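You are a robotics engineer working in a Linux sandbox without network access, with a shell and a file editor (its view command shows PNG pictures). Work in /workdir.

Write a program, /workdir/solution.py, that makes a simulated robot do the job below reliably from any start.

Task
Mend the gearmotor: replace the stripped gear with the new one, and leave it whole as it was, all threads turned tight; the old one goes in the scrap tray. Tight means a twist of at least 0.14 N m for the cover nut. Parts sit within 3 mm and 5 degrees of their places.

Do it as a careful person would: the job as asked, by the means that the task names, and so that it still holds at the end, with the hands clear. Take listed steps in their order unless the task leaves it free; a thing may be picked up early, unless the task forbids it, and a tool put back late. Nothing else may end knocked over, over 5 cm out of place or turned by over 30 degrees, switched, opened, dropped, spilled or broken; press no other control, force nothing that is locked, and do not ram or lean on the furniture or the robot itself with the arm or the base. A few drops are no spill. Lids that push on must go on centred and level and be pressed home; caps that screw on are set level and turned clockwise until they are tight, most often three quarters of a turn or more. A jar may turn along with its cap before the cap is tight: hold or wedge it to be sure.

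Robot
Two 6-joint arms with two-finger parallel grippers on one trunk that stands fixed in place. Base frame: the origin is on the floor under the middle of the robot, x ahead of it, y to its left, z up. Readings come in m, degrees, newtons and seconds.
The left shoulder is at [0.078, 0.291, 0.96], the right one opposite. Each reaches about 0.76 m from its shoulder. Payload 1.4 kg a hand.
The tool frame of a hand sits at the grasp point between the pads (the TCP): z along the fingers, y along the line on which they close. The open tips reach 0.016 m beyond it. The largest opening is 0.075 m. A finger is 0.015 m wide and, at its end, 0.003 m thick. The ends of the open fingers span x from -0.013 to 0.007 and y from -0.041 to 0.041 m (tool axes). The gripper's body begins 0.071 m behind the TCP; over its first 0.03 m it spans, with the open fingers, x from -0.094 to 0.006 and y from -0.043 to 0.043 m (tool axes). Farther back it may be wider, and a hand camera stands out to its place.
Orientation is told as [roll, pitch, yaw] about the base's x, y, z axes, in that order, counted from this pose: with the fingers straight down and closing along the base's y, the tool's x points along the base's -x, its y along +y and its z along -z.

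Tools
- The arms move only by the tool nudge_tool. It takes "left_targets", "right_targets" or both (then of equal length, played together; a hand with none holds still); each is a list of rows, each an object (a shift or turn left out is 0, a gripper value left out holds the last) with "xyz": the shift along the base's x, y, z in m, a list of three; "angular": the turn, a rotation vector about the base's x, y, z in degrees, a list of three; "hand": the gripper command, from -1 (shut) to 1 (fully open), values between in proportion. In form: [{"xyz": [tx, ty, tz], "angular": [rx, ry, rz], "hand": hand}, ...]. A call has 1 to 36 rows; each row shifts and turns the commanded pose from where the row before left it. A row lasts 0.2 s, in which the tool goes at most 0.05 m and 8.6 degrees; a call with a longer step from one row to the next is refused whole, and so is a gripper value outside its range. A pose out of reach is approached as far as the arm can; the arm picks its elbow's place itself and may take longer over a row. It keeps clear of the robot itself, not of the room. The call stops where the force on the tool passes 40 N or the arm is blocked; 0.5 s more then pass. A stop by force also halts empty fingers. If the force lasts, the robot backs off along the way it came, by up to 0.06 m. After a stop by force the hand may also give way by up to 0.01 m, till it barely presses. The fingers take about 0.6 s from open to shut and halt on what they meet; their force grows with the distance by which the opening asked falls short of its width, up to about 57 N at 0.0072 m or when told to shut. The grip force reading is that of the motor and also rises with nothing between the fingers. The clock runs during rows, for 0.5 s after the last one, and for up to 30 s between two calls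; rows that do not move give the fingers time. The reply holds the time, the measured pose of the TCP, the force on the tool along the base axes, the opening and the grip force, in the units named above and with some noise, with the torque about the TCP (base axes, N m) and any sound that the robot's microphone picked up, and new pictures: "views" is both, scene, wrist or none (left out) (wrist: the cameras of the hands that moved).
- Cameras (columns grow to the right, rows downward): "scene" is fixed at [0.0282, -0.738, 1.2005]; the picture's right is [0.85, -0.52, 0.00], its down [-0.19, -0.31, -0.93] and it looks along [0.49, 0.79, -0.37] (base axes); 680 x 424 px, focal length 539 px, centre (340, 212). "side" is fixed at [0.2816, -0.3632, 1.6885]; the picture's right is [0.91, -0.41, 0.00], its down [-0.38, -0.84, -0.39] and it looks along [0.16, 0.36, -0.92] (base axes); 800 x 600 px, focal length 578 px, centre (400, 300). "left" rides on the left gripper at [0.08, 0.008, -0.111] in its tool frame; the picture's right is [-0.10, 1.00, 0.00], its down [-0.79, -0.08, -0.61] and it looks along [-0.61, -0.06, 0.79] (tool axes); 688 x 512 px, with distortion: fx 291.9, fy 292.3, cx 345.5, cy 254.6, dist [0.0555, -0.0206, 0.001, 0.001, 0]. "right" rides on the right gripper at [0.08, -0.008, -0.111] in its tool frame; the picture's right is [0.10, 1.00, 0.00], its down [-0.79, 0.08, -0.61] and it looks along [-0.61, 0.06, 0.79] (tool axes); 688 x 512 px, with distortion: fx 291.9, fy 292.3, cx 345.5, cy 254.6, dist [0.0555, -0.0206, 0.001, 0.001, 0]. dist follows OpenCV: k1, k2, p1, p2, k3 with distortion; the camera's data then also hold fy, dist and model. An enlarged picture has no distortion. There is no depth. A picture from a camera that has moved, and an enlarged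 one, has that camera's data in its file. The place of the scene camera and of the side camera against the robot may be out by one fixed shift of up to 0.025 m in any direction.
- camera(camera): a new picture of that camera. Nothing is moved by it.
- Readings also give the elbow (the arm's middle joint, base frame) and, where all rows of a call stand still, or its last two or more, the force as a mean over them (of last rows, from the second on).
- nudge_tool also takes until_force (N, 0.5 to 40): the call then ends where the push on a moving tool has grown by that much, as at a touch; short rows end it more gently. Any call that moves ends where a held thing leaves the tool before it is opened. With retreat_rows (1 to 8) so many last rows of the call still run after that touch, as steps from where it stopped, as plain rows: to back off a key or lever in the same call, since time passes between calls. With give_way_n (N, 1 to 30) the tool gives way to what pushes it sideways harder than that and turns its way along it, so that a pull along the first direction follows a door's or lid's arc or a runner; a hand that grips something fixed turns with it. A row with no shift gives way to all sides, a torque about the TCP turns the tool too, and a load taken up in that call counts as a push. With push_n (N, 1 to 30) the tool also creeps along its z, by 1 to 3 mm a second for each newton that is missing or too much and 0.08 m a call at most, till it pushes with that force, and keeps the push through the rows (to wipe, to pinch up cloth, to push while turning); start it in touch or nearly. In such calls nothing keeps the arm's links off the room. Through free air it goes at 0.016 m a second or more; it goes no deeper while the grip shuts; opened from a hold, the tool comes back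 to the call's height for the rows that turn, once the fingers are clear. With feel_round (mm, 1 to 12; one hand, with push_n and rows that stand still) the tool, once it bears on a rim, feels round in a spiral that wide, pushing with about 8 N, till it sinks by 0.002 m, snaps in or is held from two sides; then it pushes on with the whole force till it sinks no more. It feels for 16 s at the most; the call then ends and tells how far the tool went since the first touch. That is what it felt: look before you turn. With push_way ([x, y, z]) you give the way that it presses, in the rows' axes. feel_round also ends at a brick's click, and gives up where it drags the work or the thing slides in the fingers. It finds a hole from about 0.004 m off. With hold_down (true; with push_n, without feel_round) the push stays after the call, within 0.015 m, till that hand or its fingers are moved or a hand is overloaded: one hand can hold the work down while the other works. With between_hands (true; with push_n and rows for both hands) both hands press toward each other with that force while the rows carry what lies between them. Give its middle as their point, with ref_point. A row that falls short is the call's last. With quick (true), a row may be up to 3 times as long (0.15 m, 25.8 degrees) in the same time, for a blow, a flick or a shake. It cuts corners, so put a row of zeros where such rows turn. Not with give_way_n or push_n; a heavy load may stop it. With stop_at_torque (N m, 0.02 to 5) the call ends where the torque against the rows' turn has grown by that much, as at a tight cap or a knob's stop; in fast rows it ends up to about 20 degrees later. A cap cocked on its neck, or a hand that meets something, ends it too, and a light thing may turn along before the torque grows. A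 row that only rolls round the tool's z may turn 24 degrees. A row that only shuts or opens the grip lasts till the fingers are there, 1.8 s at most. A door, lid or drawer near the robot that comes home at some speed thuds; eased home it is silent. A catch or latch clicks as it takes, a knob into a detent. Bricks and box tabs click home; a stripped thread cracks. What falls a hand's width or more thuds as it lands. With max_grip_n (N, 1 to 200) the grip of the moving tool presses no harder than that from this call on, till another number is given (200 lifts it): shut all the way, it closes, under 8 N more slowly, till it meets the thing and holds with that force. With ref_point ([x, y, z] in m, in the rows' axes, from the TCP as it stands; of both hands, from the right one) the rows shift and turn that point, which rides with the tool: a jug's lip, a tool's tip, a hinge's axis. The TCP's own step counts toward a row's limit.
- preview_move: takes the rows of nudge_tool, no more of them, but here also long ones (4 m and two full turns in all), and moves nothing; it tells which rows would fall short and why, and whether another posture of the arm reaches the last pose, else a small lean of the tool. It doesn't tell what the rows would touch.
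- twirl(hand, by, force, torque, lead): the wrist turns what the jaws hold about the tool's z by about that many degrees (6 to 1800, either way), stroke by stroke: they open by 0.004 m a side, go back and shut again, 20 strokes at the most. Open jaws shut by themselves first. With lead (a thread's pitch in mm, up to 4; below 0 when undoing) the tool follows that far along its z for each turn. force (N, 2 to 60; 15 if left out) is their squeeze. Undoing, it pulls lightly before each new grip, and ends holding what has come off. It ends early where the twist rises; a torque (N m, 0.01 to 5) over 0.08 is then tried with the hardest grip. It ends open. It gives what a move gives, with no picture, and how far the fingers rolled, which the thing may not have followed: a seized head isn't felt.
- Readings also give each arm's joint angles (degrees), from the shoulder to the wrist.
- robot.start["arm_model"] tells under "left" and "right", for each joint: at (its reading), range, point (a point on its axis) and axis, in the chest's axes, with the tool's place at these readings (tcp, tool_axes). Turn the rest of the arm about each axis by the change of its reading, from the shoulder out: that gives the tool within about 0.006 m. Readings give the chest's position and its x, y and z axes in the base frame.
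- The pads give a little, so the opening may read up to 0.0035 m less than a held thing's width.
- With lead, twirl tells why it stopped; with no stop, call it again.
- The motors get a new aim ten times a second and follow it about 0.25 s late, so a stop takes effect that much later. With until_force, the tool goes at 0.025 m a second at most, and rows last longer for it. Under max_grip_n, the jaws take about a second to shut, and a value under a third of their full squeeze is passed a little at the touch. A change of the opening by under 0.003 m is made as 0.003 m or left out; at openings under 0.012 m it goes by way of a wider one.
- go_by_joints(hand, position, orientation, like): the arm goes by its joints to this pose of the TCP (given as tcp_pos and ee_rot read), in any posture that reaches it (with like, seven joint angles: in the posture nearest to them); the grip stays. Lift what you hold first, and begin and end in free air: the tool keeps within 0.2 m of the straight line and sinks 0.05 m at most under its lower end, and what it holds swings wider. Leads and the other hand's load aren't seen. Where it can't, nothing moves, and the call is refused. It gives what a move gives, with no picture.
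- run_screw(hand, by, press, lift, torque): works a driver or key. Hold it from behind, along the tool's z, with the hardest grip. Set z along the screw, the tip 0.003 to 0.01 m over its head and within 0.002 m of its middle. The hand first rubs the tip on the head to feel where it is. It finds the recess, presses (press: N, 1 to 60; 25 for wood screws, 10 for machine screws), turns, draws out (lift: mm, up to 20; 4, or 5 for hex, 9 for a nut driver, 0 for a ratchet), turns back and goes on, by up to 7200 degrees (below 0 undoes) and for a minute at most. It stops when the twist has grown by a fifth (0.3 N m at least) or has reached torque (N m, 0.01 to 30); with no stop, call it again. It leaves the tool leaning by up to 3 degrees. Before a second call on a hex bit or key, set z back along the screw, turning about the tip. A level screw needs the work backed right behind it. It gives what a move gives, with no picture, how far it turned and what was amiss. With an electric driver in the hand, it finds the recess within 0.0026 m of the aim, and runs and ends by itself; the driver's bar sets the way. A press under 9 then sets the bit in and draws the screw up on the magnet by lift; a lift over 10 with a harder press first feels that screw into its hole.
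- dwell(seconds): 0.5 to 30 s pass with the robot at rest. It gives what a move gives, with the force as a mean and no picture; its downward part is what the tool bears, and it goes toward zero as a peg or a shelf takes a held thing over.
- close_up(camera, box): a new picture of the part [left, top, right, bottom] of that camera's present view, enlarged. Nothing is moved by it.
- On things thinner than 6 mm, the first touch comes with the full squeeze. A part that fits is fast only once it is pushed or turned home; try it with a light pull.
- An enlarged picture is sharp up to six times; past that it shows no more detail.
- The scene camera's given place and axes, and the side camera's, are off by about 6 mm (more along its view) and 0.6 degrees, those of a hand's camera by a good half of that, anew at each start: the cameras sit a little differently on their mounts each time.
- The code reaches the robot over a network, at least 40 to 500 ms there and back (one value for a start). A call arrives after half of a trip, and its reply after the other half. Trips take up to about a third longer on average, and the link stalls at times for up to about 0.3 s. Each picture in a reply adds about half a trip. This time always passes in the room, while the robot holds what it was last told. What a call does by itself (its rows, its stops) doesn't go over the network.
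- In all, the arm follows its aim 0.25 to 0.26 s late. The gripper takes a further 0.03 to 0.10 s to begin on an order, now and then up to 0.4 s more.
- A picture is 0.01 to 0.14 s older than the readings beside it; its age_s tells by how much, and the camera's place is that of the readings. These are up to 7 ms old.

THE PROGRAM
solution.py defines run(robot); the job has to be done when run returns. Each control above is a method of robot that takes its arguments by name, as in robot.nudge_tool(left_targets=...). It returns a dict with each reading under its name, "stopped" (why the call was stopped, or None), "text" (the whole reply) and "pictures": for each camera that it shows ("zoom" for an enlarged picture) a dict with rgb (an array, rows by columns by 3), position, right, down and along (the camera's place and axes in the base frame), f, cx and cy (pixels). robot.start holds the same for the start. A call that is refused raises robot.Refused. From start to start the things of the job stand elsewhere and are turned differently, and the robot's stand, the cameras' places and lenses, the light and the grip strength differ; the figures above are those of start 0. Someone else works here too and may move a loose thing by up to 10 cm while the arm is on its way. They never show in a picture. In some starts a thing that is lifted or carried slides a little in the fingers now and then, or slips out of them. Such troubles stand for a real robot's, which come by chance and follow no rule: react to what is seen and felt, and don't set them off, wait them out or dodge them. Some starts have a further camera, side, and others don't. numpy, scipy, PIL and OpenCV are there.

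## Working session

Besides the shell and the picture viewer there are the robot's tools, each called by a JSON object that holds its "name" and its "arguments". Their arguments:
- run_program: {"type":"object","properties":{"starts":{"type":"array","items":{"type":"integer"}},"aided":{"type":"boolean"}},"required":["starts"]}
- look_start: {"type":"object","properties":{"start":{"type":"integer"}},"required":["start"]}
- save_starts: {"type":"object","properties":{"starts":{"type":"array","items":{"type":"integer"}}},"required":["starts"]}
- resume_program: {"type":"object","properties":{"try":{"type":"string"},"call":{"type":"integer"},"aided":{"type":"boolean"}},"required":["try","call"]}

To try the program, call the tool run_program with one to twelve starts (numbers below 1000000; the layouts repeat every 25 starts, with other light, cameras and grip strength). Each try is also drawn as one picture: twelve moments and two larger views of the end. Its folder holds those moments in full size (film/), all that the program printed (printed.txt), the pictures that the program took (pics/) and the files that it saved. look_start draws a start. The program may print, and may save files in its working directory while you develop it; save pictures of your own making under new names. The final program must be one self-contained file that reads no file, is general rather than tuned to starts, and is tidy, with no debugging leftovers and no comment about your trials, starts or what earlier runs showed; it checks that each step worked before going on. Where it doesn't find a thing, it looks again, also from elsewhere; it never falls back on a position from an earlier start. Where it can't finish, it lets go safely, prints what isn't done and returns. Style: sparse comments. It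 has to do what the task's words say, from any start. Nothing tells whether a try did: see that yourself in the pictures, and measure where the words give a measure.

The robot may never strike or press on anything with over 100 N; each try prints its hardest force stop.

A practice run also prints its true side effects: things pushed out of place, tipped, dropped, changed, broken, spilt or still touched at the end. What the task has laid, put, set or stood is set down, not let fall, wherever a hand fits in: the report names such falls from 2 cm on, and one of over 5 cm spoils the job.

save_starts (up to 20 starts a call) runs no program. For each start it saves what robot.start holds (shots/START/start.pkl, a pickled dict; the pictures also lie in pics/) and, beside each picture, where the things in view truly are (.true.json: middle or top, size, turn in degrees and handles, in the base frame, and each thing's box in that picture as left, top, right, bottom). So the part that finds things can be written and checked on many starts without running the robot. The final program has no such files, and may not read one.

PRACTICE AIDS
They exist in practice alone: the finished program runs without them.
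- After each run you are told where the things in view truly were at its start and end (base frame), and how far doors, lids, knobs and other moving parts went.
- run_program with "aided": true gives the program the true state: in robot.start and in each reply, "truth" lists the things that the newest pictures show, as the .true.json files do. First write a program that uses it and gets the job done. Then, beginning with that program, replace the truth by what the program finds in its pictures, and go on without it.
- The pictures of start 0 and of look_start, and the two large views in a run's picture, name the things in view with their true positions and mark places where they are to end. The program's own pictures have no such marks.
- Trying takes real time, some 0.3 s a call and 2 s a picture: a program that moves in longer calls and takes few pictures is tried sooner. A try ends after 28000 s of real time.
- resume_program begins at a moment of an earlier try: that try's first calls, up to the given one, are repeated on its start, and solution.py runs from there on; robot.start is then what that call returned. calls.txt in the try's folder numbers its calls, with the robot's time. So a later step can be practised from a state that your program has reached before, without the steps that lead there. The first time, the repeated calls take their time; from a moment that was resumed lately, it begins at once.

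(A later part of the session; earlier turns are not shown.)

```bash
cd /workdir; ls runs/010_start16 runs/010_start16/pics | head -100; cut -c1-220 runs/010_start16/printed.txt | grep -v '^   fix' | head -120
```

```text
runs/010_start16:
calls.txt
film
film.png
log.pkl
pics
printed.txt
solution.py
state.pkl

runs/010_start16/pics:
000_left.json
000_left.png
000_right.json
000_right.png
000_scene.json
000_scene.png
000_side.json
000_side.png
007_left.json
007_left.png
008_zoom.json
008_zoom.png
010_left.json
010_left.png
012_zoom.json
012_zoom.png
014_left.json
014_left.png
015_zoom.json
015_zoom.png
017_left.json
017_left.png
018_zoom.json
018_zoom.png
021_left.json
021_left.png
022_zoom.json
022_zoom.png
024_right.json
024_right.png
025_zoom.json
025_zoom.png
028_right.json
028_right.png
029_zoom.json
029_zoom.png
031_right.json
031_right.png
032_zoom.json
032_zoom.png
034_right.json
034_right.png
035_zoom.json
035_zoom.png
038_right.json
038_right.png
039_zoom.json
039_zoom.png
042_right.json
042_right.png
045_right.json
045_right.png
047_right.json
047_right.png
059_right.json
059_right.png
060_zoom.json
060_zoom.png
089_right.json
089_right.png
090_zoom.json
090_zoom.png
093_right.json
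093_right.png
094_zoom.json
094_zoom.png
106_right.json
106_right.png
107_zoom.json
107_zoom.png
110_right.json
110_right.png
113_right.json
113_right.png
115_right.json
115_right.png
130_right.json
130_right.png
131_zoom.json
131_zoom.png
151_right.json
151_right.png
152_zoom.json
152_zoom.png
156_right.json
156_right.png
157_zoom.json
157_zoom.png
164_right.json
calibrated True [  84.22    6.44 -110.29]
calibrated True [  80.92   -6.26 -112.64]
anchor False
anchor True
motor [ 481.31 -234.92  740.  ] -134.1841109085738
real 81.67225098609924
   choose cover [(-9.0, 'l', 0), (-9.0, 'l', 10), (-9.0, 'l', 20), (-9.0, 'l', 30), (np.float64(1.7), 'r', 0), (np.float64(1.65), 'r', 10), (np.float64(1.6), 'r', 20), (np.float64(1.55), 'r', 30)]
cover spot [ -2.31 -82.17   0.  ]
plan right 10 -85.72173096056284 119.27826903943716
   follow: stopped in row 20 (right hand): the force on the tool passed its limit at 40 N (the readings are from after the stop); the commanded pose is now the measured one False ['time: 61.3', "right joints allow a turn
   61.3 right stroke 0 0.5 up 0.4 tips [-98.42   2.9  105.21] w 18.5 F [ 0.  -0.8  3.9] T [ 0.13 -0.12 -0.01] 
   follow: stopped in row 14 (right hand): the force on the tool passed its limit at 109 N (the readings are from after the stop); the commanded pose is now the measured one False ['time: 64.7', "right joints allow a tur
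   64.7 right stroke 1 0.9 up -0.9 tips [-105.16    5.36  104.36] w 24.4 F [-9.6 -3.8  3.5] T [ 0.23 -0.91  0.01] 
   65.7 right stroke 2 1.4 up -8.5 tips [-100.25    1.3    97.22] w 25.5 F [-22.9  -6.8   4.7] T [ 0.31 -1.17  0.04] 
   66.9 right stroke 3 1.8 up -9.7 tips [-98.11   0.78  96.51] w 29.2 F [-1.7  0.2  1.3] T [-0.01  0.02  0.  ] 
   68.2 right stroke 4 2.3 up -10.9 tips [-98.55   0.63  95.78] w 29.2 F [-0.6 -0.6  3.7] T [-0.07  0.04  0.02] 
   69.3 right stroke 5 2.7 up -11.6 tips [-98.86   0.29  95.55] w 29.2 F [1.7 1.1 5.3] T [-0.05  0.07  0.03] 
   70.5 right stroke 6 3.2 up -12.9 tips [-99.24  -0.05  94.68] w 29.2 F [ 0.3 -0.1  5.7] T [-0.05  0.09  0.02] 
   follow: None True ['time: 71.7', 'right hand out of reach, approached as far as the arm can: row 3 (row 3: joint 6 at its end (1 is at the shoulder); short by 0.003 m and 15.0 degrees)', "right joints allow a turn abo
   71.7 right stroke 7 3.6 up -21.9 tips [-106.17   -4.26   86.16] w 29.6 F [0.  1.3 2.8] T [-0.09  0.03 -0.02] 
   follow: None True ['time: 72.5', 'right hand out of reach, approached as far as the arm can: row 1 (row 1: joint 6 at its end (1 is at the shoulder); short by 0.003 m and 23.0 degrees)', "right joints allow a turn abo
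   72.5 right stroke 8 4.1 up -23.5 tips [-106.91   -5.01   84.93] w 29.6 F [0.1 0.9 2.5] T [-0.05  0.03 -0.04] 
   follow: None True ['time: 73.5', 'right hand out of reach, approached as far as the arm can: row 1 (row 1: joint 6 at its end (1 is at the shoulder); short by 0.004 m and 23.0 degrees)', "right joints allow a turn abo
   73.5 right stroke 9 4.6 up -25.5 tips [-108.63   -5.53   83.38] w 29.6 F [3.8 3.1 4.6] T [-0.09  0.07  0.01] 
   follow: None True ['time: 74.2', 'right hand out of reach, approached as far as the arm can: row 1 (row 1: joint 6 at its end (1 is at the shoulder); short by 0.004 m and 23.0 degrees)', "right joints allow a turn abo
   74.2 right stroke 10 5.0 up -27.0 tips [-108.74   -6.03   82.36] w 29.6 F [1.9 1.5 3. ] T [-0.04  0.    0.02] 
   follow: None True ['time: 75.0', 'right hand out of reach, approached as far as the arm can: row 1 (row 1: joint 6 at its end (1 is at the shoulder); short by 0.005 m and 23.0 degrees)', "right joints allow a turn abo
   75.0 right stroke 11 5.5 up -29.2 tips [-108.64   -6.52   80.64] w 29.2 F [-1.4  1.1  2.6] T [-0.07 -0.04  0.  ] 
   follow: None True ['time: 75.8', 'right hand out of reach, approached as far as the arm can: row 1 (row 1: joint 6 at its end (1 is at the shoulder); short by 0.005 m and 23.0 degrees)', "right joints allow a turn abo
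   75.8 right stroke 12 5.9 up -29.2 tips [-109.51   -6.12   81.11] w 29.2 F [1.7 2.4 4.9] T [-0.11  0.02  0.02] 
   follow: None True ['time: 76.6', 'right hand out of reach, approached as far as the arm can: row 1 (row 1: joint 6 at its end (1 is at the shoulder); short by 0.004 m and 23.0 degrees)', "right joints allow a turn abo
   76.6 right stroke 13 6.4 up -29.8 tips [-109.22   -6.02   80.93] w 29.2 F [0.3 2.2 4.9] T [-0.13  0.   -0.02] 
   follow: None True ['time: 77.3', 'right hand out of reach, approached as far as the arm can: row 1 (row 1: joint 6 at its end (1 is at the shoulder); short by 0.005 m and 23.0 degrees)', "right joints allow a turn abo
   77.3 right stroke 14 6.8 up -30.3 tips [-109.22   -6.02   80.93] w 29.2 F [0.5 2.7 3.6] T [-0.12 -0.03  0.  ] 
   follow: None True ['time: 78.1', 'right hand out of reach, approached as far as the arm can: row 1 (row 1: joint 6 at its end (1 is at the shoulder); short by 0.005 m and 23.0 degrees)', "right joints allow a turn abo
   78.1 right stroke 15 7.3 up -30.7 tips [-108.85   -6.12   80.95] w 29.2 F [-0.6  3.1  2.9] T [-0.09 -0.08  0.01] 
   follow: None True ['time: 79.1', 'right hand out of reach, approached as far as the arm can: row 1 (row 1: joint 6 at its end (1 is at the shoulder); short by 0.005 m and 23.0 degrees)', "right joints allow a turn abo
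   79.1 right stroke 16 7.7 up -30.5 tips [-109.83   -5.84   81.66] w 29.2 F [3.6 1.8 5.4] T [-0.08  0.04 -0.01] 
   follow: None True ['time: 79.9', 'right hand out of reach, approached as far as the arm can: row 1 (row 1: joint 6 at its end (1 is at the shoulder); short by 0.005 m and 23.0 degrees)', "right joints allow a turn abo
   79.9 right stroke 17 8.2 up -31.5 tips [-109.38   -5.65   81.05] w 29.2 F [0.6 3.5 4.8] T [-0.1   0.    0.02] 
   follow: None True ['time: 81.0', 'right hand out of reach, approached as far as the arm can: row 1 (row 1: joint 6 at its end (1 is at the shoulder); short by 0.005 m and 23.0 degrees)', "right joints allow a turn abo
   81.0 right stroke 18 8.7 up -31.5 tips [-109.6    -5.66   81.57] w 29.2 F [2.3 3.8 4.3] T [-0.09  0.02  0.01] 
   82.2 right lifted 8 tips [-107.72   -4.69   84.03] w 29.2 F [-1.5  1.2  0.3] T [ 0.01 -0.02  0.02] 
   83.5 right lifted 16 tips [-105.67   -3.23   88.23] w 29.2 F [-0.6  2.   0.9] T [ 0.   -0.05  0.02] 
   85.1 right lifted 28 tips [-105.79    1.37   98.18] w 29.6 F [-4.6  0.6 -1.7] T [ 0.12 -0.21  0.02] 
   follow: stopped in row 4 (right hand): the force on the tool passed its limit at 40 N (the readings are from after the stop); the commanded pose is now the measured one True ['time: 86.3', "right joints allow a turn a
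   95.0 right over bench tips [-125.38 -119.8    14.23] w 32.2 F [ 0.   0.2 -0.1] T [-0.01 -0.03 -0.02] 
   96.2 right down 2 foot 4.0 tips [-122.47 -120.46    7.6 ] w 32.2 F [-0.8 -1.1  0. ] T [ 0.01 -0.02  0.01] 
   97.4 right down -1 foot 0.8 tips [-121.97 -121.57    4.31] w 32.2 F [-0.5 -0.2  0. ] T [-0.01  0.   -0.01] 
   98.5 right down -4 foot -0.6 tips [-122.24 -121.74    2.92] w 32.2 F [-1.4 -0.8 -0.7] T [0.   0.02 0.02] 
   99.7 right down -7 foot -0.7 tips [-122.74 -121.12    2.82] w 32.2 F [-2.2 -1.   1.4] T [0.01 0.04 0.  ] 
  101.1 right down -10 foot -0.8 tips [-122.96 -121.2     2.72] w 32.2 F [-1.7 -2.2  2.6] T [ 0.03 -0.01 -0.01] 
real 309.7643301486969
plan right 0 -115.84518845658816 114.15481154341184
  138.8 right stroke 0 0.5 up 1.0 tips [ 98.16  -2.63 105.  ] w 18.5 F [ -1.1  -1.7 -10.1] T [-0.01  0.01  0.02] 
  145.2 right stroke 1 1.0 up 1.6 tips [ 98.3   -1.84 106.14] w 18.9 F [ 1.6  1.5 -9. ] T [-0.07  0.02 -0.03] 
  151.6 right stroke 2 1.5 up 0.7 tips [ 98.17  -1.59 105.75] w 18.5 F [-0.7  0.6 -9.9] T [-0.08 -0.07 -0.04] 
  158.0 right stroke 3 2.0 up 1.3 tips [ 98.73  -1.06 106.81] w 18.5 F [ -0.5   0.5 -10.4] T [-0.11  0.   -0.05] 
  164.4 right stroke 4 2.6 up 1.8 tips [ 98.01  -2.8  107.89] w 18.9 F [ -2.6   0.4 -10. ] T [ 0.01 -0.12  0.03] 
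  170.7 right stroke 5 3.1 up 2.3 tips [ 98.15  -2.42 108.89] w 18.5 F [-0.7  1.  -8.7] T [-0.03 -0.07 -0.03] 
  177.2 right stroke 6 3.6 up 2.2 tips [ 98.06  -2.35 109.29] w 18.9 F [ 2.2  2.3 -5.5] T [-0.11  0.13 -0.04] 
  183.6 right stroke 7 4.1 up 1.4 tips [ 98.67  -1.65 109.  ] w 18.5 F [-0.9  1.  -9.5] T [-0.09 -0.01 -0.06] 
  190.0 right stroke 8 4.6 up 2.1 tips [ 98.13  -1.78 110.25] w 18.5 F [-1.   1.7 -8.9] T [-0.02 -0.17 -0.06] 
  196.4 right stroke 9 5.1 up 15.5 tips [ 98.52   2.46 124.16] w 18.5 F [-1.6  0.4 -0.8] T [ 0.02 -0.05 -0.01] 
  197.6 right lifted 8 tips [ 95.34   2.36 143.21] w 18.5 F [ 1.8 -0.1 -0.5] T [-0.03  0.04  0.01] 
  198.5 right lifted 16 tips [ 97.52   1.28 140.78] w 18.5 F [-1.1  0.6 -0.6] T [ 0.01  0.01 -0.03] 
  199.7 right lifted 28 tips [ 96.17   2.57 161.26] w 18.5 F [-0.7  0.2 -1.5] T [-0.02 -0.04  0.01] 
  212.6 right over bench tips [174.29  -7.95   4.58] w 18.5 F [ 0.1 -0.3  3.7] T [-0.06 -0.05  0.01] 
  213.8 right down 2 foot 8.8 tips [164.71  15.89  13.29] w 18.5 F [-1.1  0.5 -0.4] T [ 0.   -0.03  0.  ] 
  215.4 right down -1 foot -1.1 tips [168.39   6.91   3.43] w 18.5 F [-0.1 -1.3  7.6] T [-0.06  0.1   0.  ] 
real 564.5604860782623
  237.2 right at cover tips [ 4.31 -0.68 98.49] w 19.2 F [-0.8 -0.1  0.2] T [ 0.02 -0.01  0.03] 
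  238.5 right gripped tips [ 3.92  1.31 98.54] w 7.4 F [1.  1.7 2.8] T [ 0.01 -0.03 -0.01] 
  238.5 right gripped tips [ 3.8  -0.02 99.16] w 7.4 F [1.  1.7 2.8] T [ 0.01 -0.03 -0.01] 
   follow: None True ['time: 240.1', "right joints allow a turn about the tool's z of: [160.0, -80.0]", 'stops so far: 3, the hardest at 109 N']
  240.1 right lifted 8 tips [  4.34  -0.84 104.77] w 7.4 F [ 2.8  0.1 -7.5] T [-0.14  0.16 -0.03] 
   follow: None True ['time: 241.3', "right joints allow a turn about the tool's z of: [160.0, -80.0]", 'stops so far: 3, the hardest at 109 N']
  241.3 right lifted 16 tips [  4.9   -1.3  107.86] w 7.4 F [ -6.   -2.3 -22.1] T [-0.1  -0.17  0.02] 
   follow: stopped in row 4 (right hand): the held thing left the tool; the commanded pose is now the measured one True ['time: 242.6', "right joints allow a turn about the tool's z of: [160.0, -80.0]", 'stops so far: 3,
  242.6 right lifted 28 tips [-18.2   16.11 210.92] w 0.0 F [-0.4  0.6 -0.1] T [-0.01 -0.06  0.  ] 
  250.2 right over bench tips [  8.61 -88.02   0.07] w 0.0 F [0.  1.6 7.2] T [ 0.   -0.05  0.07] 
  251.6 right down 2 foot 3.5 tips [ -1.84 -83.26   9.63] w 0.0 F [ 1.6  0.7 -0.4] T [0.   0.   0.01] 
   follow: stopped in row 2 (right hand): the force on the tool passed its limit at 40 N (the readings are from after the stop); the commanded pose is now the measured one False ['time: 252.6', "right joints allow a turn
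  252.6 right down -1 foot -5.7 tips [  2.06 -86.16   0.56] w 0.0 F [-0.4  0.8  2.6] T [ 0.05 -0.01 -0.02] 
  253.8 right down -4 foot -5.4 tips [  1.51 -83.48   0.83] w 0.0 F [ 0.5  0.8 -0.6] T [0. 0. 0.] 
  254.7 right down -7 foot -6.8 tips [ -3.36 -81.48  -0.51] w 0.0 F [-4.9 -1.6  5.9] T [-0.04  0.03  0.03] 
real 638.8559355735779
   choose output gear [(-9.0, 'l', 0), (-9.0, 'l', 10), (-9.0, 'l', 20), (-9.0, 'l', 30), (np.float64(1.98), 'r', 0), (np.float64(1.93), 'r', 10), (np.float64(1.88), 'r', 20), (np.float64(1.81), 'r', 30)]
  272.3 right at output gear tips [ 51.21   0.09 100.27] w 17.0 F [2.4 0.5 0.6] T [-0.01  0.02  0.02] 
  273.4 right gripped tips [ 51.43   0.16 100.53] w 15.2 F [ 0.4 -0.1  0.4] T [-0.01  0.04  0.01] 
  273.4 right gripped tips [ 51.58   0.17 100.57] w 15.2 F [ 0.4 -0.1  0.4] T [-0.01  0.04  0.01] 
   follow: None True ['time: 275.0', "right joints allow a turn about the tool's z of: [70.0, -170.0]", 'stops so far: 4, the hardest at 109 N']
  275.0 right lifted 8 tips [ 52.79  -0.09 107.35] w 15.2 F [ -3.6   2.1 -13. ] T [ 0.04 -0.03 -0.01] 
  276.2 right lifted 16 tips [ 52.49  -0.14 108.55] w 15.2 F [ -1.7   1.4 -14.4] T [ 0.    0.05 -0.01] 
   follow: stopped in row 5 (right hand): the held thing left the tool; the commanded pose is now the measured one True ['time: 278.3', "right joints allow a turn about the tool's z of: [70.0, -170.0]", 'stops so far: 4,
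  278.3 right lifted 28 tips [ 32.39  17.89 177.29] w 0.0 F [0.1 0.5 0.3] T [-0.02  0.02  0.02] 
  286.3 right over bench tips [156.75 -93.28  17.12] w 0.0 F [-0.3  0.9  0.7] T [0.   0.   0.03] 
  287.7 right down 2 foot 5.0 tips [150.04 -83.62  24.55] w 0.0 F [ 0.3  0.  -0.6] T [-0.02  0.    0.05] 
  288.8 right down -1 foot -10.9 tips [156.9  -92.25   8.61] w 0.0 F [ 0.1 -0.4  0.6] T [-0.01  0.    0.01] 
  290.2 right down -4 foot -1.0 tips [149.36 -83.79  18.61] w 0.0 F [0.4 0.7 0.3] T [0.02 0.   0.  ] 
  291.4 right down -7 foot -17.6 tips [158.53 -92.8    1.91] w 0.0 F [0.4 0.  0.1] T [-0.02 -0.02  0.  ] 
  292.8 right down -10 foot -7.6 tips [148.76 -85.69  11.95] w 0.0 F [-0.2  0.  -0.6] T [ 0.02  0.02 -0.02] 
real 730.261524438858
   choose gold gear [(-9.0, 'l', 0), (-9.0, 'l', 10), (-9.0, 'l', 20), (-9.0, 'l', 30), (np.float64(1.97), 'r', 0), (np.float64(1.94), 'r', 10), (np.float64(1.91), 'r', 20), (np.float64(1.87), 'r', 30)]
   follow: None True ['time: 303.2', "right joints allow a turn about the tool's z of: [70.0, -170.0]", 'stops so far: 4, the hardest at 109 N']
   follow: None True ['time: 304.4', "right joints allow a turn about the tool's z of: [70.0, -170.0]", 'stops so far: 4, the hardest at 109 N']
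  304.4 right at gold gear tips [20.81 -3.92 95.68] w 23.7 F [-6.  -3.9 31.4] T [ 0.08 -0.32  0.06] 
  305.5 right gripped tips [27.51 -4.05 96.21] w 0.0 F [-3.  -2.9 31.8] T [-0.2  -0.02  0.02] 
  305.5 right gripped tips [27.51 -4.05 96.21] w 0.0 F [-3.  -2.9 31.8] T [-0.2  -0.02  0.02] 
   follow: None True ['time: 307.1', "right joints allow a turn about the tool's z of: [70.0, -170.0]", 'stops so far: 4, the hardest at 109 N']
  307.1 right lifted 8 tips [ 25.66  -2.4  103.92] w 0.0 F [-2.9 -2.4 21.2] T [-0.1  -0.03  0.05] 
   follow: None True ['time: 308.3', "right joints allow a turn about the tool's z of: [70.0, -170.0]", 'stops so far: 4, the hardest at 109 N']
  308.3 right lifted 16 tips [ 25.95  -2.4  106.4 ] w 0.0 F [-3.5 -0.2  9.4] T [-0.03  0.    0.02] 
   follow: None True ['time: 309.6', "right joints allow a turn about the tool's z of: [70.0, -170.0]", 'stops so far: 4, the hardest at 109 N']
  309.6 right lifted 28 tips [ 17.08   7.61 121.1 ] w 0.0 F [ 0.5 -0.8  0.7] T [-0.02 -0.01  0.02] 
  316.4 right over bench tips [  34.56 -148.44   -1.11] w 0.0 F [ 0.1 -1.2  3.8] T [-0.07 -0.03 -0.04] 
  318.0 right down 2 foot -13.9 tips [  24.27 -142.57    8.03] w 0.0 F [ 0.3 -0.6  0. ] T [0.01 0.01 0.01] 
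  319.0 right down -1 foot -21.4 tips [   3.1  -133.91    0.38] w 0.0 F [-1.2 -0.7  0.2] T [ 0.   -0.01  0.02] 
  320.7 right down -4 foot -19.4 tips [  23.29 -141.59    2.48] w 0.0 F [-0.9  0.5 -1.3] T [ 0.    0.01 -0.01] 
  321.7 right down -7 foot -23.4 tips [  11.03 -137.57   -1.42] w 0.0 F [-1.1 -0.8  3.2] T [-0.02  0.06 -0.03] 
```

```bash
cd /workdir; cut -c1-200 runs/010_start23/printed.txt | head -220
```

```text
calibrated True [  79.16    7.58 -112.17]
calibrated True [  80.47  -10.28 -113.45]
anchor True
anchor True
   fix left True 0.88 maha 2.3 dtool [-0.58 -3.64  0.64] [-0.3   0.05  0.07]
   fix left True 0.9 maha 0.7 dtool [ 0.18  0.84 -0.1 ] [ 0.2  -0.1  -0.05]
   fix left True 0.87 maha 2.8 dtool [0.93 1.52 1.25] [ 0.21 -0.32 -0.09]
   fix left True 0.92 maha 2.5 dtool [-0.19  0.63  1.1 ] [ 0.16 -0.17 -0.1 ]
   fix right True 0.83 maha 3.4 dtool [ 2.81  4.63 -2.48] [0.04 0.55 0.06]
   fix right True 0.87 maha 0.8 dtool [ 1.85 -0.27  0.5 ] [ 0.03 -0.36  0.05]
   fix right True 0.79 maha 2.6 dtool [ 3.13 -0.5   1.78] [ 0.18 -0.42 -0.01]
   fix right True 0.79 maha 1.4 dtool [ 0.5  -0.69  1.25] [-0.04 -0.2  -0.02]
motor [509.    32.93 740.  ] -89.94224214702243
real 96.23454141616821
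   choose cover [(-9.0, 'l', 0), (-9.0, 'l', 10), (np.float64(0.76), 'l', 20), (np.float64(1.55), 'l', 30), (-9.0, 'r', 0), (-9.0, 'r', 10), (-9.0, 'r', 20), (-9.0, 'r', 30)]
cover spot [ -7.16 -84.99   0.  ]
plan left 10 -133.96659272504922 91.03340727495078
   fix left True 0.92 maha 3.1 dtool [ 1.08 -0.99 -2.46] [ 0.16 -0.61  0.13]
   fix left True 0.93 maha 2.3 dtool [-0.26  2.49 -0.7 ] [ 0.33  0.07 -0.15]
   fix left True 0.88 maha 4.1 dtool [-2.4  -2.65 -0.69] [-0.33  0.33 -0.2 ]
   fix left True 0.89 maha 1.0 dtool [ 0.39  0.81 -0.11] [-0.03  0.01 -0.04]
   66.3 left stroke 0 0.5 up 2.4 tips [-97.18  -1.52 107.32] w 18.4 F [-2.8  0.9 -3.4] T [-0.07  0.01 -0.06] 
   73.0 left stroke 1 1.0 up 1.9 tips [-96.8   -1.67 107.28] w 18.4 F [-2.3  0.5 -5.4] T [-0.08 -0.19  0.01] 
   79.7 left stroke 2 1.5 up 2.0 tips [-97.01  -1.45 107.82] w 18.6 F [-2.7 -0.1 -3.9] T [-0.05 -0.19 -0.01] 
   86.4 left stroke 3 2.0 up 3.1 tips [-96.54  -1.87 109.43] w 18.6 F [-2.8  0.9 -7. ] T [-0.07 -0.17 -0.01] 
   93.3 left stroke 4 2.5 up 1.9 tips [-97.18  -1.11 108.72] w 18.6 F [ 1.8 -1.4 -3.8] T [ 0.01 -0.17  0.01] 
  100.0 left stroke 5 3.0 up 2.2 tips [-95.66  -1.9  109.53] w 18.4 F [-5.   0.9 -3.6] T [-0.04 -0.2  -0.1 ] 
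  106.7 left stroke 6 3.5 up 2.0 tips [-97.59  -1.6  109.9 ] w 18.4 F [-2.4  0.4 -3.8] T [-0.03 -0.21  0.  ] 
  113.4 left stroke 7 4.0 up 0.9 tips [-96.67  -1.73 109.28] w 18.6 F [-3.1  0.8 -3.3] T [-0.04 -0.19  0.03] 
  120.2 left stroke 8 4.5 up 2.0 tips [-96.97  -1.06 110.83] w 18.6 F [ 2.7 -1.5 -3. ] T [ 0.   -0.02 -0.01] 
  126.9 left stroke 9 5.0 up 6.0 tips [-97.43  -1.58 115.36] w 18.4 F [-1.3  0.4 -1.2] T [ 0.01 -0.03 -0.03] 
  128.2 left lifted 8 tips [-96.3   -1.26 124.05] w 18.4 F [-1.8  1.  -0.9] T [-0.02  0.02 -0.01] 
  129.5 left lifted 16 tips [-99.53  -7.17 126.4 ] w 18.4 F [ 1.7 -0.9  0.3] T [ 0.   -0.02  0.01] 
  130.6 left lifted 28 tips [-98.63  -5.86 134.04] w 18.4 F [2.  0.2 0.4] T [0.   0.01 0.03] 
   fix left True 0.9 maha 5.0 dtool [ 1.78 -1.26  0.01] [ 0.09 -0.83  0.1 ]
   fix left True 0.8 maha 3.9 dtool [-3.61  0.9   0.37] [ 0.09  0.16 -0.19]
  140.5 left over bench tips [-174.39    0.6     9.95] w 18.4 F [-1.  -0.2  0.7] T [0.04 0.02 0.  ] 
  141.5 left down 2 foot 0.8 tips [-175.73   -0.58    6.18] w 18.4 F [ 0.  -0.4  0.4] T [-0.01  0.05  0.  ] 
  142.6 left down -1 foot 0.9 tips [-174.91   -0.97    6.28] w 18.4 F [-0.7  0.9  3. ] T [ 0.   -0.01 -0.03] 
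  143.7 left down -4 foot 0.5 tips [-175.23    0.34    5.88] w 18.4 F [-2.2 -0.4  3.7] T [ 0.01  0.01 -0.01] 
   fix left True 0.78 maha 0.3 dtool [-0.31  0.1  -0.25] [ 0.05  0.03 -0.04]
real 418.5865206718445
plan right 20 -54.2587230454682 105.7412769545318
   fix right True 0.84 maha 11.2 dtool [ 1.97 -4.28 -7.89] [-0.79  0.38  0.19]
   fix right True 0.85 maha 3.6 dtool [-0.54  3.09 -1.49] [0.5  0.1  0.32]
   fix right True 0.83 maha 3.2 dtool [-3.8  -0.32  0.08] [-0.1   0.45  0.05]
   fix right True 0.78 maha 4.9 dtool [ 1.43 -0.66  0.41] [-0.05  0.23 -0.02]
  177.6 right stroke 0 0.4 up 1.0 tips [ 97.09  -2.02 106.61] w 18.4 F [-4.1 -1.4 -2.9] T [ 0.05 -0.11 -0.04] 
  183.3 right stroke 1 0.7 up 1.1 tips [ 96.52  -2.66 107.  ] w 18.4 F [-4.7 -2.6 -2.4] T [ 0.08 -0.23 -0.01] 
  188.8 right stroke 2 1.1 up 1.1 tips [ 98.45  -1.96 107.36] w 18.4 F [-2.  -0.1 -3.8] T [-0.01  0.02 -0.03] 
  194.3 right stroke 3 1.4 up 1.3 tips [ 98.6   -1.71 107.89] w 18.4 F [-3.6 -0.2 -2.5] T [ 0.01 -0.11 -0.01] 
  199.9 right stroke 4 1.8 up 1.8 tips [ 98.31  -1.56 108.8 ] w 18.4 F [-5.4 -2.4 -3. ] T [ 0.02 -0.15 -0.02] 
  205.4 right stroke 5 2.1 up 1.7 tips [ 97.97  -2.08 109.03] w 18.6 F [-2.8 -0.9 -2.7] T [ 0.05 -0.17  0.01] 
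  211.1 right stroke 6 2.5 up 1.7 tips [ 96.92  -2.24 109.35] w 18.6 F [ 2.5  1.2 -2.2] T [ 0.05 -0.09  0.02] 
  216.8 right stroke 7 2.8 up 1.4 tips [ 98.25  -1.92 109.43] w 18.6 F [-2.4 -0.3 -1.5] T [ 0.02 -0.08 -0.04] 
  222.3 right stroke 8 3.2 up 1.8 tips [ 98.27  -2.2  110.2 ] w 18.4 F [-3.  -0.9 -4.5] T [ 0.02 -0.04 -0.02] 
  227.8 right stroke 9 3.6 up 1.8 tips [ 97.53  -1.88 110.53] w 18.4 F [ 2.4  1.9 -1.4] T [ 0.05 -0.05 -0.09] 
  233.6 right stroke 10 3.9 up 0.2 tips [ 98.29  -2.08 109.3 ] w 18.4 F [-6.7 -2.8 -2.6] T [ 0.07 -0.2   0.02] 
  239.1 right stroke 11 4.3 up 1.0 tips [ 98.39  -2.09 110.49] w 18.4 F [-2.1  1.  -3.6] T [ 0.01 -0.04  0.01] 
  244.8 right stroke 12 4.6 up 2.0 tips [ 97.82  -2.53 111.83] w 18.4 F [-0.7  0.2 -3.4] T [ 0.01 -0.02 -0.04] 
  250.5 right stroke 13 5.0 up 0.6 tips [ 99.11  -2.07 110.75] w 18.4 F [-3.8 -1.3 -4.2] T [ 0.01 -0.01 -0.03] 
  256.2 right stroke 14 5.3 up 9.1 tips [ 99.64  -3.8  119.63] w 18.4 F [-3.8 -1.3 -1.3] T [ 0.02 -0.03 -0.02] 
  257.5 right lifted 8 tips [102.32  -8.12 120.04] w 18.4 F [-0.3 -0.2  0.1] T [-0.01 -0.03 -0.01] 
  259.0 right lifted 16 tips [101.85  -8.04 134.52] w 18.4 F [-1.8 -0.2 -0.3] T [-0.02  0.    0.04] 
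  260.5 right lifted 28 tips [101.    -7.74 150.06] w 18.4 F [-4.4 -1.4 -1.1] T [0.   0.   0.01] 
   fix right True 0.9 maha 3.8 dtool [ 1.96  0.23 -0.05] [ 0.44 -0.66 -0.04]
   fix right False 0.59 maha 5.2 dtool [0. 0. 0.] [0. 0. 0.]
  270.0 right over bench tips [175.32  -8.02  11.7 ] w 18.4 F [-0.9 -0.5  0.5] T [-0.01  0.03  0.  ] 
  271.3 right down 2 foot 3.2 tips [173.55  -2.98   9.38] w 18.4 F [ 2.1  0.6 -0.5] T [ 0.02  0.04 -0.02] 
  272.4 right down -1 foot 2.6 tips [173.47  -1.05   8.75] w 18.4 F [ 0.  -0.1  0.2] T [ 0.    0.01 -0.03] 
  273.8 right down -4 foot 0.2 tips [174.72  -1.64   6.37] w 18.4 F [-3.6 -0.7  1. ] T [ 0.02 -0.05 -0.03] 
  275.1 right down -7 foot 0.1 tips [172.37  -0.59   6.33] w 18.4 F [-0.1  1.1  2.3] T [0.   0.05 0.  ] 
  276.6 right down -10 foot -0.2 tips [173.7    1.19   6.04] w 18.4 F [-3.6 -0.7  4. ] T [ 0.02 -0.02  0.  ] 
   fix right True 0.61 maha 6.9 dtool [-3.48 -0.94 -0.39] [0.17 0.25 0.05]
real 717.3276844024658
   fix left True 0.84 maha 2.8 dtool [-0.58  1.57  0.33] [0.3  0.11 0.34]
   fix left True 0.89 maha 10.7 dtool [ 0.05  1.43 -0.69] [-0.24  0.01 -0.01]
  303.4 left at cover tips [  0.85   1.37 102.42] w 19.2 F [-0.2  0.5  1.3] T [0.01 0.02 0.  ] 
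  304.7 left gripped tips [  0.21   0.68 102.73] w 7.0 F [ 0.4 -0.5  1.1] T [0.01 0.03 0.  ] 
   fix left True 0.94 maha 2.3 dtool [-0.45 -0.48  0.24] [-0.1  -0.08 -0.1 ]
  304.7 left gripped tips [  0.72   0.23 102.99] w 7.0 F [ 0.4 -0.5  1.1] T [0.01 0.03 0.  ] 
  306.8 left lifted 8 tips [  0.56  -1.04 109.92] w 7.0 F [-0.3  0.3 -2.3] T [ 0.02 -0.03  0.01] 
  308.2 left lifted 16 tips [ -0.39  -0.76 112.55] w 7.0 F [-1.6  0.3 -1.7] T [ 0.03 -0.01  0.01] 
  309.9 left lifted 28 tips [ -0.8   -2.19 132.87] w 7.0 F [-0.2 -0.6 -1.2] T [0.   0.   0.01] 
   fix left True 0.93 maha 0.9 dtool [ 0.47  0.54 -0.51] [ 0.1  -0.06  0.07]
   fix left True 0.87 maha 1.1 dtool [ 0.82 -1.03 -0.65] [-0.08 -0.06  0.  ]
  317.7 left over bench tips [-12.39 -95.19   9.27] w 7.0 F [-0.9  1.   3.1] T [ 0.04 -0.07  0.05] 
  319.2 left down 2 foot -0.5 tips [ -4.49 -79.6    9.53] w 7.0 F [0.3 1.  0.5] T [0.05 0.04 0.05] 
  320.5 left down -1 foot 0.1 tips [ -5.2  -84.04  10.05] w 7.0 F [0.6 0.4 1.8] T [ 0.03  0.04 -0.03] 
  321.6 left down -4 foot -0.7 tips [ -3.4  -80.37   9.3 ] w 7.0 F [-2.4  1.9  3.4] T [-0.03  0.04 -0.03] 
   fix left True 0.83 maha 15.1 dtool [-0.8   0.55  1.71] [0.07 0.35 0.44]
real 828.2725999355316
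   choose output gear [(-8.85, 'l', 0), (-8.85, 'l', 10), (-8.85, 'l', 20), (np.float64(1.84), 'l', 30), (-9.0, 'r', 0), (-9.0, 'r', 10), (np.float64(1.64), 'r', 20), (np.float64(1.66), 'r', 30)]
   fix left True 0.84 maha 4.8 dtool [ 0.33  0.08 -2.53] [ 0.13  0.13 -0.33]
   fix left True 0.85 maha 3.0 dtool [-0.11  0.65 -0.42] [-0.1   0.08 -0.15]
  344.2 left at output gear tips [ 52.38   0.35 105.51] w 17.0 F [-1.3  2.   0.6] T [0.03 0.01 0.01] 
  345.4 left gripped tips [ 51.08  -0.22 103.96] w 4.9 F [0.3 0.6 1.5] T [-0.01 -0.02  0.01] 
   fix left True 0.81 maha 1.2 dtool [-0.19 -0.82  0.69] [-0.1  -0.04 -0.19]
  345.4 left gripped tips [ 51.95  -0.41 104.66] w 4.9 F [0.3 0.6 1.5] T [-0.01 -0.02  0.01] 
  347.6 left lifted 8 tips [ 52.01  -0.34 112.53] w 4.9 F [ 0.3  0.6 -0.6] T [-0.01 -0.03 -0.02] 
  348.9 left lifted 16 tips [ 51.49  -0.28 125.7 ] w 4.9 F [ 0.5 -0.3 -1.2] T [ 0.    0.01 -0.01] 
  350.3 left lifted 28 tips [ 49.42  -3.12 126.02] w 4.9 F [-0.7  0.6 -1.2] T [0.01 0.01 0.02] 
   fix left True 0.9 maha 1.3 dtool [-0.39  0.48 -0.14] [0.03 0.07 0.07]
   fix left True 0.73 maha 1.9 dtool [-0.87  0.19 -0.12] [ 0.11  0.06 -0.07]
  358.4 left over bench tips [  50.09 -148.69   24.57] w 4.9 F [-1.2  2.   2.4] T [-0.02  0.07  0.01] 
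  359.6 left down 2 foot 1.1 tips [  58.69 -141.5    24.74] w 4.9 F [-1.2  1.6  0.9] T [0.01 0.02 0.01] 
  360.9 left down -1 foot 1.5 tips [  57.98 -142.37   25.16] w 4.9 F [ 0.2 -0.5  1.7] T [0.03 0.06 0.02] 
  362.2 left down -4 foot 0.1 tips [  58.48 -141.51   23.74] w 4.6 F [-1.8  1.   2.9] T [0.04 0.02 0.01] 
  363.6 left down -7 foot -0.2 tips [  58.36 -141.38   23.43] w 4.9 F [-2.5 -0.1 10.7] T [ 0.16 -0.05  0.03] 
   fix left True 0.81 maha 2.2 dtool [-0.07 -0.19 -0.28] [-0.08 -0.05  0.06]
real 921.1345913410187
   choose gold gear [(-8.85, 'l', 0), (-8.85, 'l', 10), (np.float64(1.44), 'l', 20), (np.float64(1.87), 'l', 30), (-9.0, 'r', 0), (-9.0, 'r', 10), (np.float64(0.95), 'r', 20), (np.float64(1.72), 'r', 
   fix left True 0.85 maha 1.0 dtool [-0.32 -1.2   0.59] [-0.14 -0.03 -0.23]
   fix left True 0.86 maha 1.4 dtool [0.56 0.47 0.35] [-0.04 -0.02 -0.01]
  380.4 left at gold gear tips [22.38  0.39 83.22] w 23.8 F [ 3.3 -1.8  0.1] T [0.02 0.01 0.  ] 
  381.7 left gripped tips [22.28  0.28 82.72] w 12.7 F [ 0.8 -1.4  1.2] T [0.02 0.01 0.02] 
   fix left True 0.85 maha 0.6 dtool [ 0.05  0.2  -0.36] [-0.01  0.05 -0.03]
  381.7 left gripped tips [22.09  0.32 82.36] w 12.7 F [ 0.8 -1.4  1.2] T [0.02 0.01 0.02] 
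  383.8 left lifted 8 tips [23.04  0.14 89.07] w 12.7 F [ 0.3 -1.4 -0.9] T [ 0.01 -0.01  0.  ] 
  385.1 left lifted 16 tips [21.87  0.54 95.21] w 12.7 F [ 0.1  0.6 -0.9] T [-0.02 -0.04  0.01] 
  386.6 left lifted 28 tips [ 21.07  -0.45 106.79] w 12.7 F [-0.1  0.9 -1.1] T [ 0.02 -0.02  0.02] 
   fix left True 0.89 maha 0.7 dtool [-0.01  0.67 -0.38] [0.07 0.04 0.13]
   fix left True 0.66 maha 1.3 dtool [ 0.65  0.72 -0.25] [-0.02 -0.08  0.26]
  394.9 left over bench tips [ -11.02 -149.94    9.63] w 12.7 F [-0.8  0.1  0.7] T [ 0.   -0.01  0.  ] 
  396.2 left down 2 foot 0.8 tips [ -10.03 -147.1     9.19] w 12.7 F [ 0.5 -0.5  1.3] T [-0.01  0.01  0.  ] 
  397.5 left down -1 foot 0.6 tips [  -3.1  -141.32    8.98] w 12.7 F [ 0.3 -0.4  0.1] T [0.04 0.04 0.02] 
  398.8 left down -4 foot 0.1 tips [  -3.82 -140.89    8.43] w 12.7 F [-0.8  0.3  7.4] T [-0.05 -0.02  0.01] 
   fix left True 0.73 maha 1.8 dtool [-0.14 -0.74  0.04] [-0.09 -0.01 -0.11]
real 1003.3431017398834
   choose blue gear [(-8.85, 'l', 0), (-8.85, 'l', 10), (np.float64(1.78), 'l', 20), (np.float64(1.75), 'l', 30), (-9.0, 'r', 0), (-9.0, 'r', 10), (-9.0, 'r', 20), (np.float64(1.6), 'r', 30)]
   fix left True 0.87 maha 1.4 dtool [-0.72 -1.05  1.01] [-0.02 -0.04 -0.23]
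   fix left True 0.9 maha 0.7 dtool [ 0.2  -0.21  0.25] [ 0.01 -0.02 -0.11]
  419.4 left at blue gear tips [-5.33 -0.08 74.26] w 24.6 F [-0.4  0.6 -1. ] T [ 0.    0.04 -0.06] 
  420.7 left gripped tips [-4.27  0.14 74.57] w 10.8 F [-0.8  1.  -0.3] T [-0.04 -0.01 -0.01] 
   fix left True 0.87 maha 1.2 dtool [ 0.24  0.38 -0.19] [-0.03  0.06  0.14]
  420.7 left gripped tips [-4.65  0.37 74.38] w 10.8 F [-0.8  1.  -0.3] T [-0.04 -0.01 -0.01] 
  422.8 left lifted 8 tips [-3.73  0.39 83.71] w 10.8 F [ 1.3 -0.1 -0.3] T [ 0.06 -0.01  0.02] 
  424.1 left lifted 16 tips [-3.89  2.58 94.26] w 10.8 F [ 0.5 -0.1 -0.3] T [ 0.01 -0.01  0.01] 
  425.4 left lifted 28 tips [-4.05 -0.24 98.15] w 10.8 F [-0.4 -0.2 -1. ] T [ 0.   -0.01  0.  ] 
   fix left True 0.89 maha 0.4 dtool [-0.27  0.03  0.18] [0.04 0.01 0.02]
   fix left True 0.86 maha 1.3 dtool [0.28 0.64 0.42] [ 0.05 -0.08  0.15]
  434.6 left over bench tips [ -68.9  -147.93    8.96] w 10.8 F [-0.1  0.6  1.5] T [ 0.    0.02 -0.01] 
  435.7 left down 2 foot 1.8 tips [ -67.2  -145.68    9.16] w 10.8 F [-1.5  0.3 -0.2] T [0.04 0.01 0.01] 
  436.8 left down -1 foot 1.0 tips [ -66.85 -145.68    8.36] w 10.8 F [-2.5  0.9  6.9] T [-0.08 -0.03 -0.03] 
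   fix left True 0.85 maha 0.9 dtool [-0.37  0.51 -0.24] [0.1  0.05 0.02]
real 1085.397200345993
   choose black gear [(np.float64(1.02), 'l', 0), (-8.85, 'l', 10), (np.float64(1.78), 'l', 20), (np.float64(1.75), 'l', 30), (-9.0, 'r', 0), (-9.0, 'r', 10), (-9.0, 'r', 20), (np.float64(1.37), 'r', 
   fix left True 0.93 maha 1.7 dtool [-0.04 -0.72  0.6 ] [ 0.08 -0.19 -0.15]
   fix left True 0.94 maha 0.5 dtool [ 0.34 -0.11 -0.4 ] [-0.07 -0.1  -0.03]
  459.2 left at black gear tips [-31.54   0.29  68.55] w 24.8 F [ 2.7 -1.4  0.6] T [0.   0.01 0.  ] 
  460.5 left gripped tips [-31.53  -0.74  68.64] w 10.5 F [1.6 0.  0.4] T [ 0.03  0.01 -0.02] 
   fix left True 0.94 maha 3.3 dtool [ 0.45  0.24 -1.07] [-0.09  0.13  0.08]
  460.5 left gripped tips [-31.75  -0.32  67.58] w 10.5 F [1.6 0.  0.4] T [ 0.03  0.01 -0.02] 
  462.6 left lifted 8 tips [-31.87   0.11  75.32] w 10.5 F [ 0.   0.3 -1.2] T [ 0.02 -0.03  0.04] 
  463.9 left lifted 16 tips [-30.97   0.05  84.13] w 10.5 F [-0.4 -0.1  0.1] T [-0.06  0.02 -0.01] 
  465.2 left lifted 28 tips [-31.75  -0.22  95.72] w 10.5 F [-0.6  1.2 -0.5] T [0.03 0.   0.  ] 
   fix left True 0.92 maha 1.6 dtool [-0.42  0.91  0.58] [0.18 0.01 0.14]
   fix left True 0.81 maha 1.7 dtool [-0.23 -1.42  0.95] [-0.26 -0.03 -0.17]
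  474.3 left over bench tips [-151.2   -73.59   10.54] w 10.5 F [-0.6  0.6  0.1] T [-0.05  0.    0.06] 
  475.4 left down 2 foot 2.6 tips [-150.54  -69.36   10.21] w 10.5 F [ 0.6 -0.5  0.3] T [-0.03  0.05  0.03] 
  476.5 left down -1 foot 2.8 tips [-149.2   -68.69   10.36] w 10.5 F [-0.1  0.3  0.1] T [ 0.    0.01 -0.01] 
  477.8 left down -4 foot 0.7 tips [-150.19  -68.31    8.25] w 10.3 F [-1.  -0.2  6. ] T [-0.06  0.06 -0.01] 
   fix left True 0.8 maha 0.6 dtool [-0.25  0.37 -0.52] [0.05 0.08 0.11]
real 1182.295688867569
   choose stripped gear [(np.float64(1.09), 'l', 0), (np.float64(1.4), 'l', 10), (np.float64(1.76), 'l', 20), (np.float64(1.59), 'l', 30), (-9.0, 'r', 0), (-9.0, 'r', 10), (-9.0, 'r', 20), (np.float64
   fix left True 0.9 maha 2.6 dtool [1.18 1.9  0.19] [ 0.18 -0.2   0.15]
   fix left True 0.91 maha 1.1 dtool [ 0.38 -0.28 -0.74] [-0.15 -0.03 -0.07]
  496.1 left at stripped gear tips [-57.38  -0.44  60.65] w 25.4 F [ 1.6 -0.6 -0.3] T [ 0.   -0.05  0.04] 
  497.4 left gripped tips [-57.65   0.71  60.85] w 10.5 F [1.3 0.1 0.8] T [ 0.01 -0.02  0.02] 
   fix left True 0.9 maha 1.1 dtool [-0.49 -0.79 -0.41] [-0.06  0.07 -0.1 ]
  497.4 left gripped tips [-56.84   0.2   60.44] w 10.5 F [1.3 0.1 0.8] T [ 0.01 -0.02  0.02] 
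  499.6 left lifted 8 tips [-57.61   0.56  67.83] w 10.5 F [-0.4  0.3 -0.5] T [ 0.02 -0.01 -0.02] 
  500.9 left lifted 16 tips [-57.33   1.14  77.2 ] w 10.5 F [-0.1  0.5 -0.4] T [-0.02 -0.04 -0.03] 
  502.2 left lifted 28 tips [-56.3    1.21  89.8 ] w 10.5 F [-1.3  0.8 -1.1] T [-0.03 -0.01 -0.01] 
   fix left True 0.91 maha 1.0 dtool [-0.64  0.15 -0.04] [0.06 0.05 0.03]
   fix left True 0.8 maha 2.4 dtool [-0.   -0.96  0.52] [-0.22 -0.1  -0.15]
  511.3 left over bench tips [-126.37 -131.03   13.2 ] w 10.5 F [-0.6  0.1 -0.1] T [-0.01 -0.03  0.01] 
  512.4 left down 2 foot 0.7 tips [-126.   -131.69    8.1 ] w 10.5 F [ 0.2 -0.2  3.6] T [-0.03  0.   -0.01] 
   fix left True 0.82 maha 1.4 dtool [-0.01  0.16 -0.48] [ 0.04 -0.01  0.05]
real 1279.0053853988647
   fix left True 0.8 maha 0.8 dtool [0.07 1.12 0.16] [ 0.2  -0.04  0.11]
```

```bash
cd /workdir; grep -n '^   fix' runs/010_start16/printed.txt | head -24 | cut -c1-150; sed -n 38,66p runs/010_start16/calls.txt | cut -c1-260
```

```text
5:   fix left True 0.84 maha 1.7 dtool [-24.05  18.13   0.36] [0.56 1.95 1.43]
6:   fix left True 0.92 maha 0.3 dtool [0.89 1.76 2.66] [-0.26  0.17 -0.29]
7:   fix right True 0.86 maha 2.2 dtool [-2.93 -5.64  1.77] [-0.19 -0.13 -0.11]
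8:   fix right True 0.89 maha 1.3 dtool [ 0.09  0.93 -1.68] [-0.04  0.13  0.03]
9:   fix right True 0.92 maha 0.2 dtool [-0.13  0.22  0.47] [ 0.08 -0.07  0.05]
10:   fix right True 0.8 maha 1.0 dtool [0.15 0.7  0.44] [ 0.24 -0.02 -0.02]
11:   fix right True 0.9 maha 2.4 dtool [-0.17 -1.12  0.66] [-0.13 -0.09 -0.22]
17:   fix right True 0.91 maha 4.7 dtool [-0.97 -3.76 -3.13] [-0.1   0.5   0.22]
18:   fix right True 0.89 maha 17.6 dtool [-1.9   6.77 -0.89] [ 1.14 -0.7   0.27]
19:   fix right True 0.93 maha 6.4 dtool [-1.51 -2.35 -4.22] [-0.57  0.53 -0.24]
20:   fix right True 0.93 maha 6.6 dtool [1.56 0.17 1.89] [ 0.03 -0.73 -0.06]
58:   fix right True 0.82 maha 8.0 dtool [-2.89  2.58  1.93] [0.2  0.06 0.14]
59:   fix right True 0.97 maha 7.4 dtool [ 1.83 -3.16  3.  ] [-0.35 -0.44 -0.21]
66:   fix right True 0.95 maha 2.3 dtool [-0.73  0.22 -1.2 ] [-0.11  0.03 -0.02]
69:   fix right True 0.87 maha 5.4 dtool [4.84 2.63 0.94] [ 0.5  -0.69  0.23]
70:   fix right True 0.92 maha 2.7 dtool [ 0.39  1.77 -0.31] [ 0.43 -0.03 -0.01]
71:   fix right True 0.87 maha 3.9 dtool [-0.09 -2.28  0.57] [-0.42 -0.01 -0.38]
72:   fix right True 0.88 maha 2.4 dtool [ 0.37  0.45 -0.58] [-0.01  0.19  0.  ]
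86:   fix right True 0.87 maha 0.8 dtool [-0.15  0.25  0.41] [ 0.12 -0.12  0.19]
87:   fix right True 0.88 maha 13.4 dtool [-0.13  4.04  1.01] [0.3  0.29 0.02]
91:   fix right True 0.88 maha 2.4 dtool [-0.02 -0.87 -0.55] [-0.06  0.03 -0.14]
93:   fix right True 0.88 maha 7.3 dtool [ 4.29 -1.69 -0.01] [-0.29 -0.93 -0.08]
94:   fix right True 0.94 maha 8.1 dtool [-0.78 -2.51 -1.14] [-0.06  0.5   0.04]
97:   fix right True 0.94 maha 3.3 dtool [-0.84  0.98  0.62] [0.11 0.11 0.16]
38 44.4 s camera
39 48.5 s nudge_tool
40 48.6 s camera
41 49.7 s nudge_tool
42 50.5 s nudge_tool
43 51.3 s nudge_tool
44 52.1 s nudge_tool
45 52.9 s nudge_tool
46 53.7 s nudge_tool
47 54.4 s nudge_tool
48 55.2 s nudge_tool
49 56.0 s nudge_tool
50 56.0 s camera
51 56.1 s close_up
52 61.3 s nudge_tool
53 64.7 s nudge_tool
54 65.7 s nudge_tool
55 66.9 s nudge_tool
56 68.2 s nudge_tool
57 69.3 s nudge_tool
58 70.5 s nudge_tool
59 71.7 s nudge_tool
60 72.5 s nudge_tool
61 73.5 s nudge_tool
62 74.2 s nudge_tool
63 75.0 s nudge_tool
64 75.8 s nudge_tool
65 76.6 s nudge_tool
66 77.3 s nudge_tool
```

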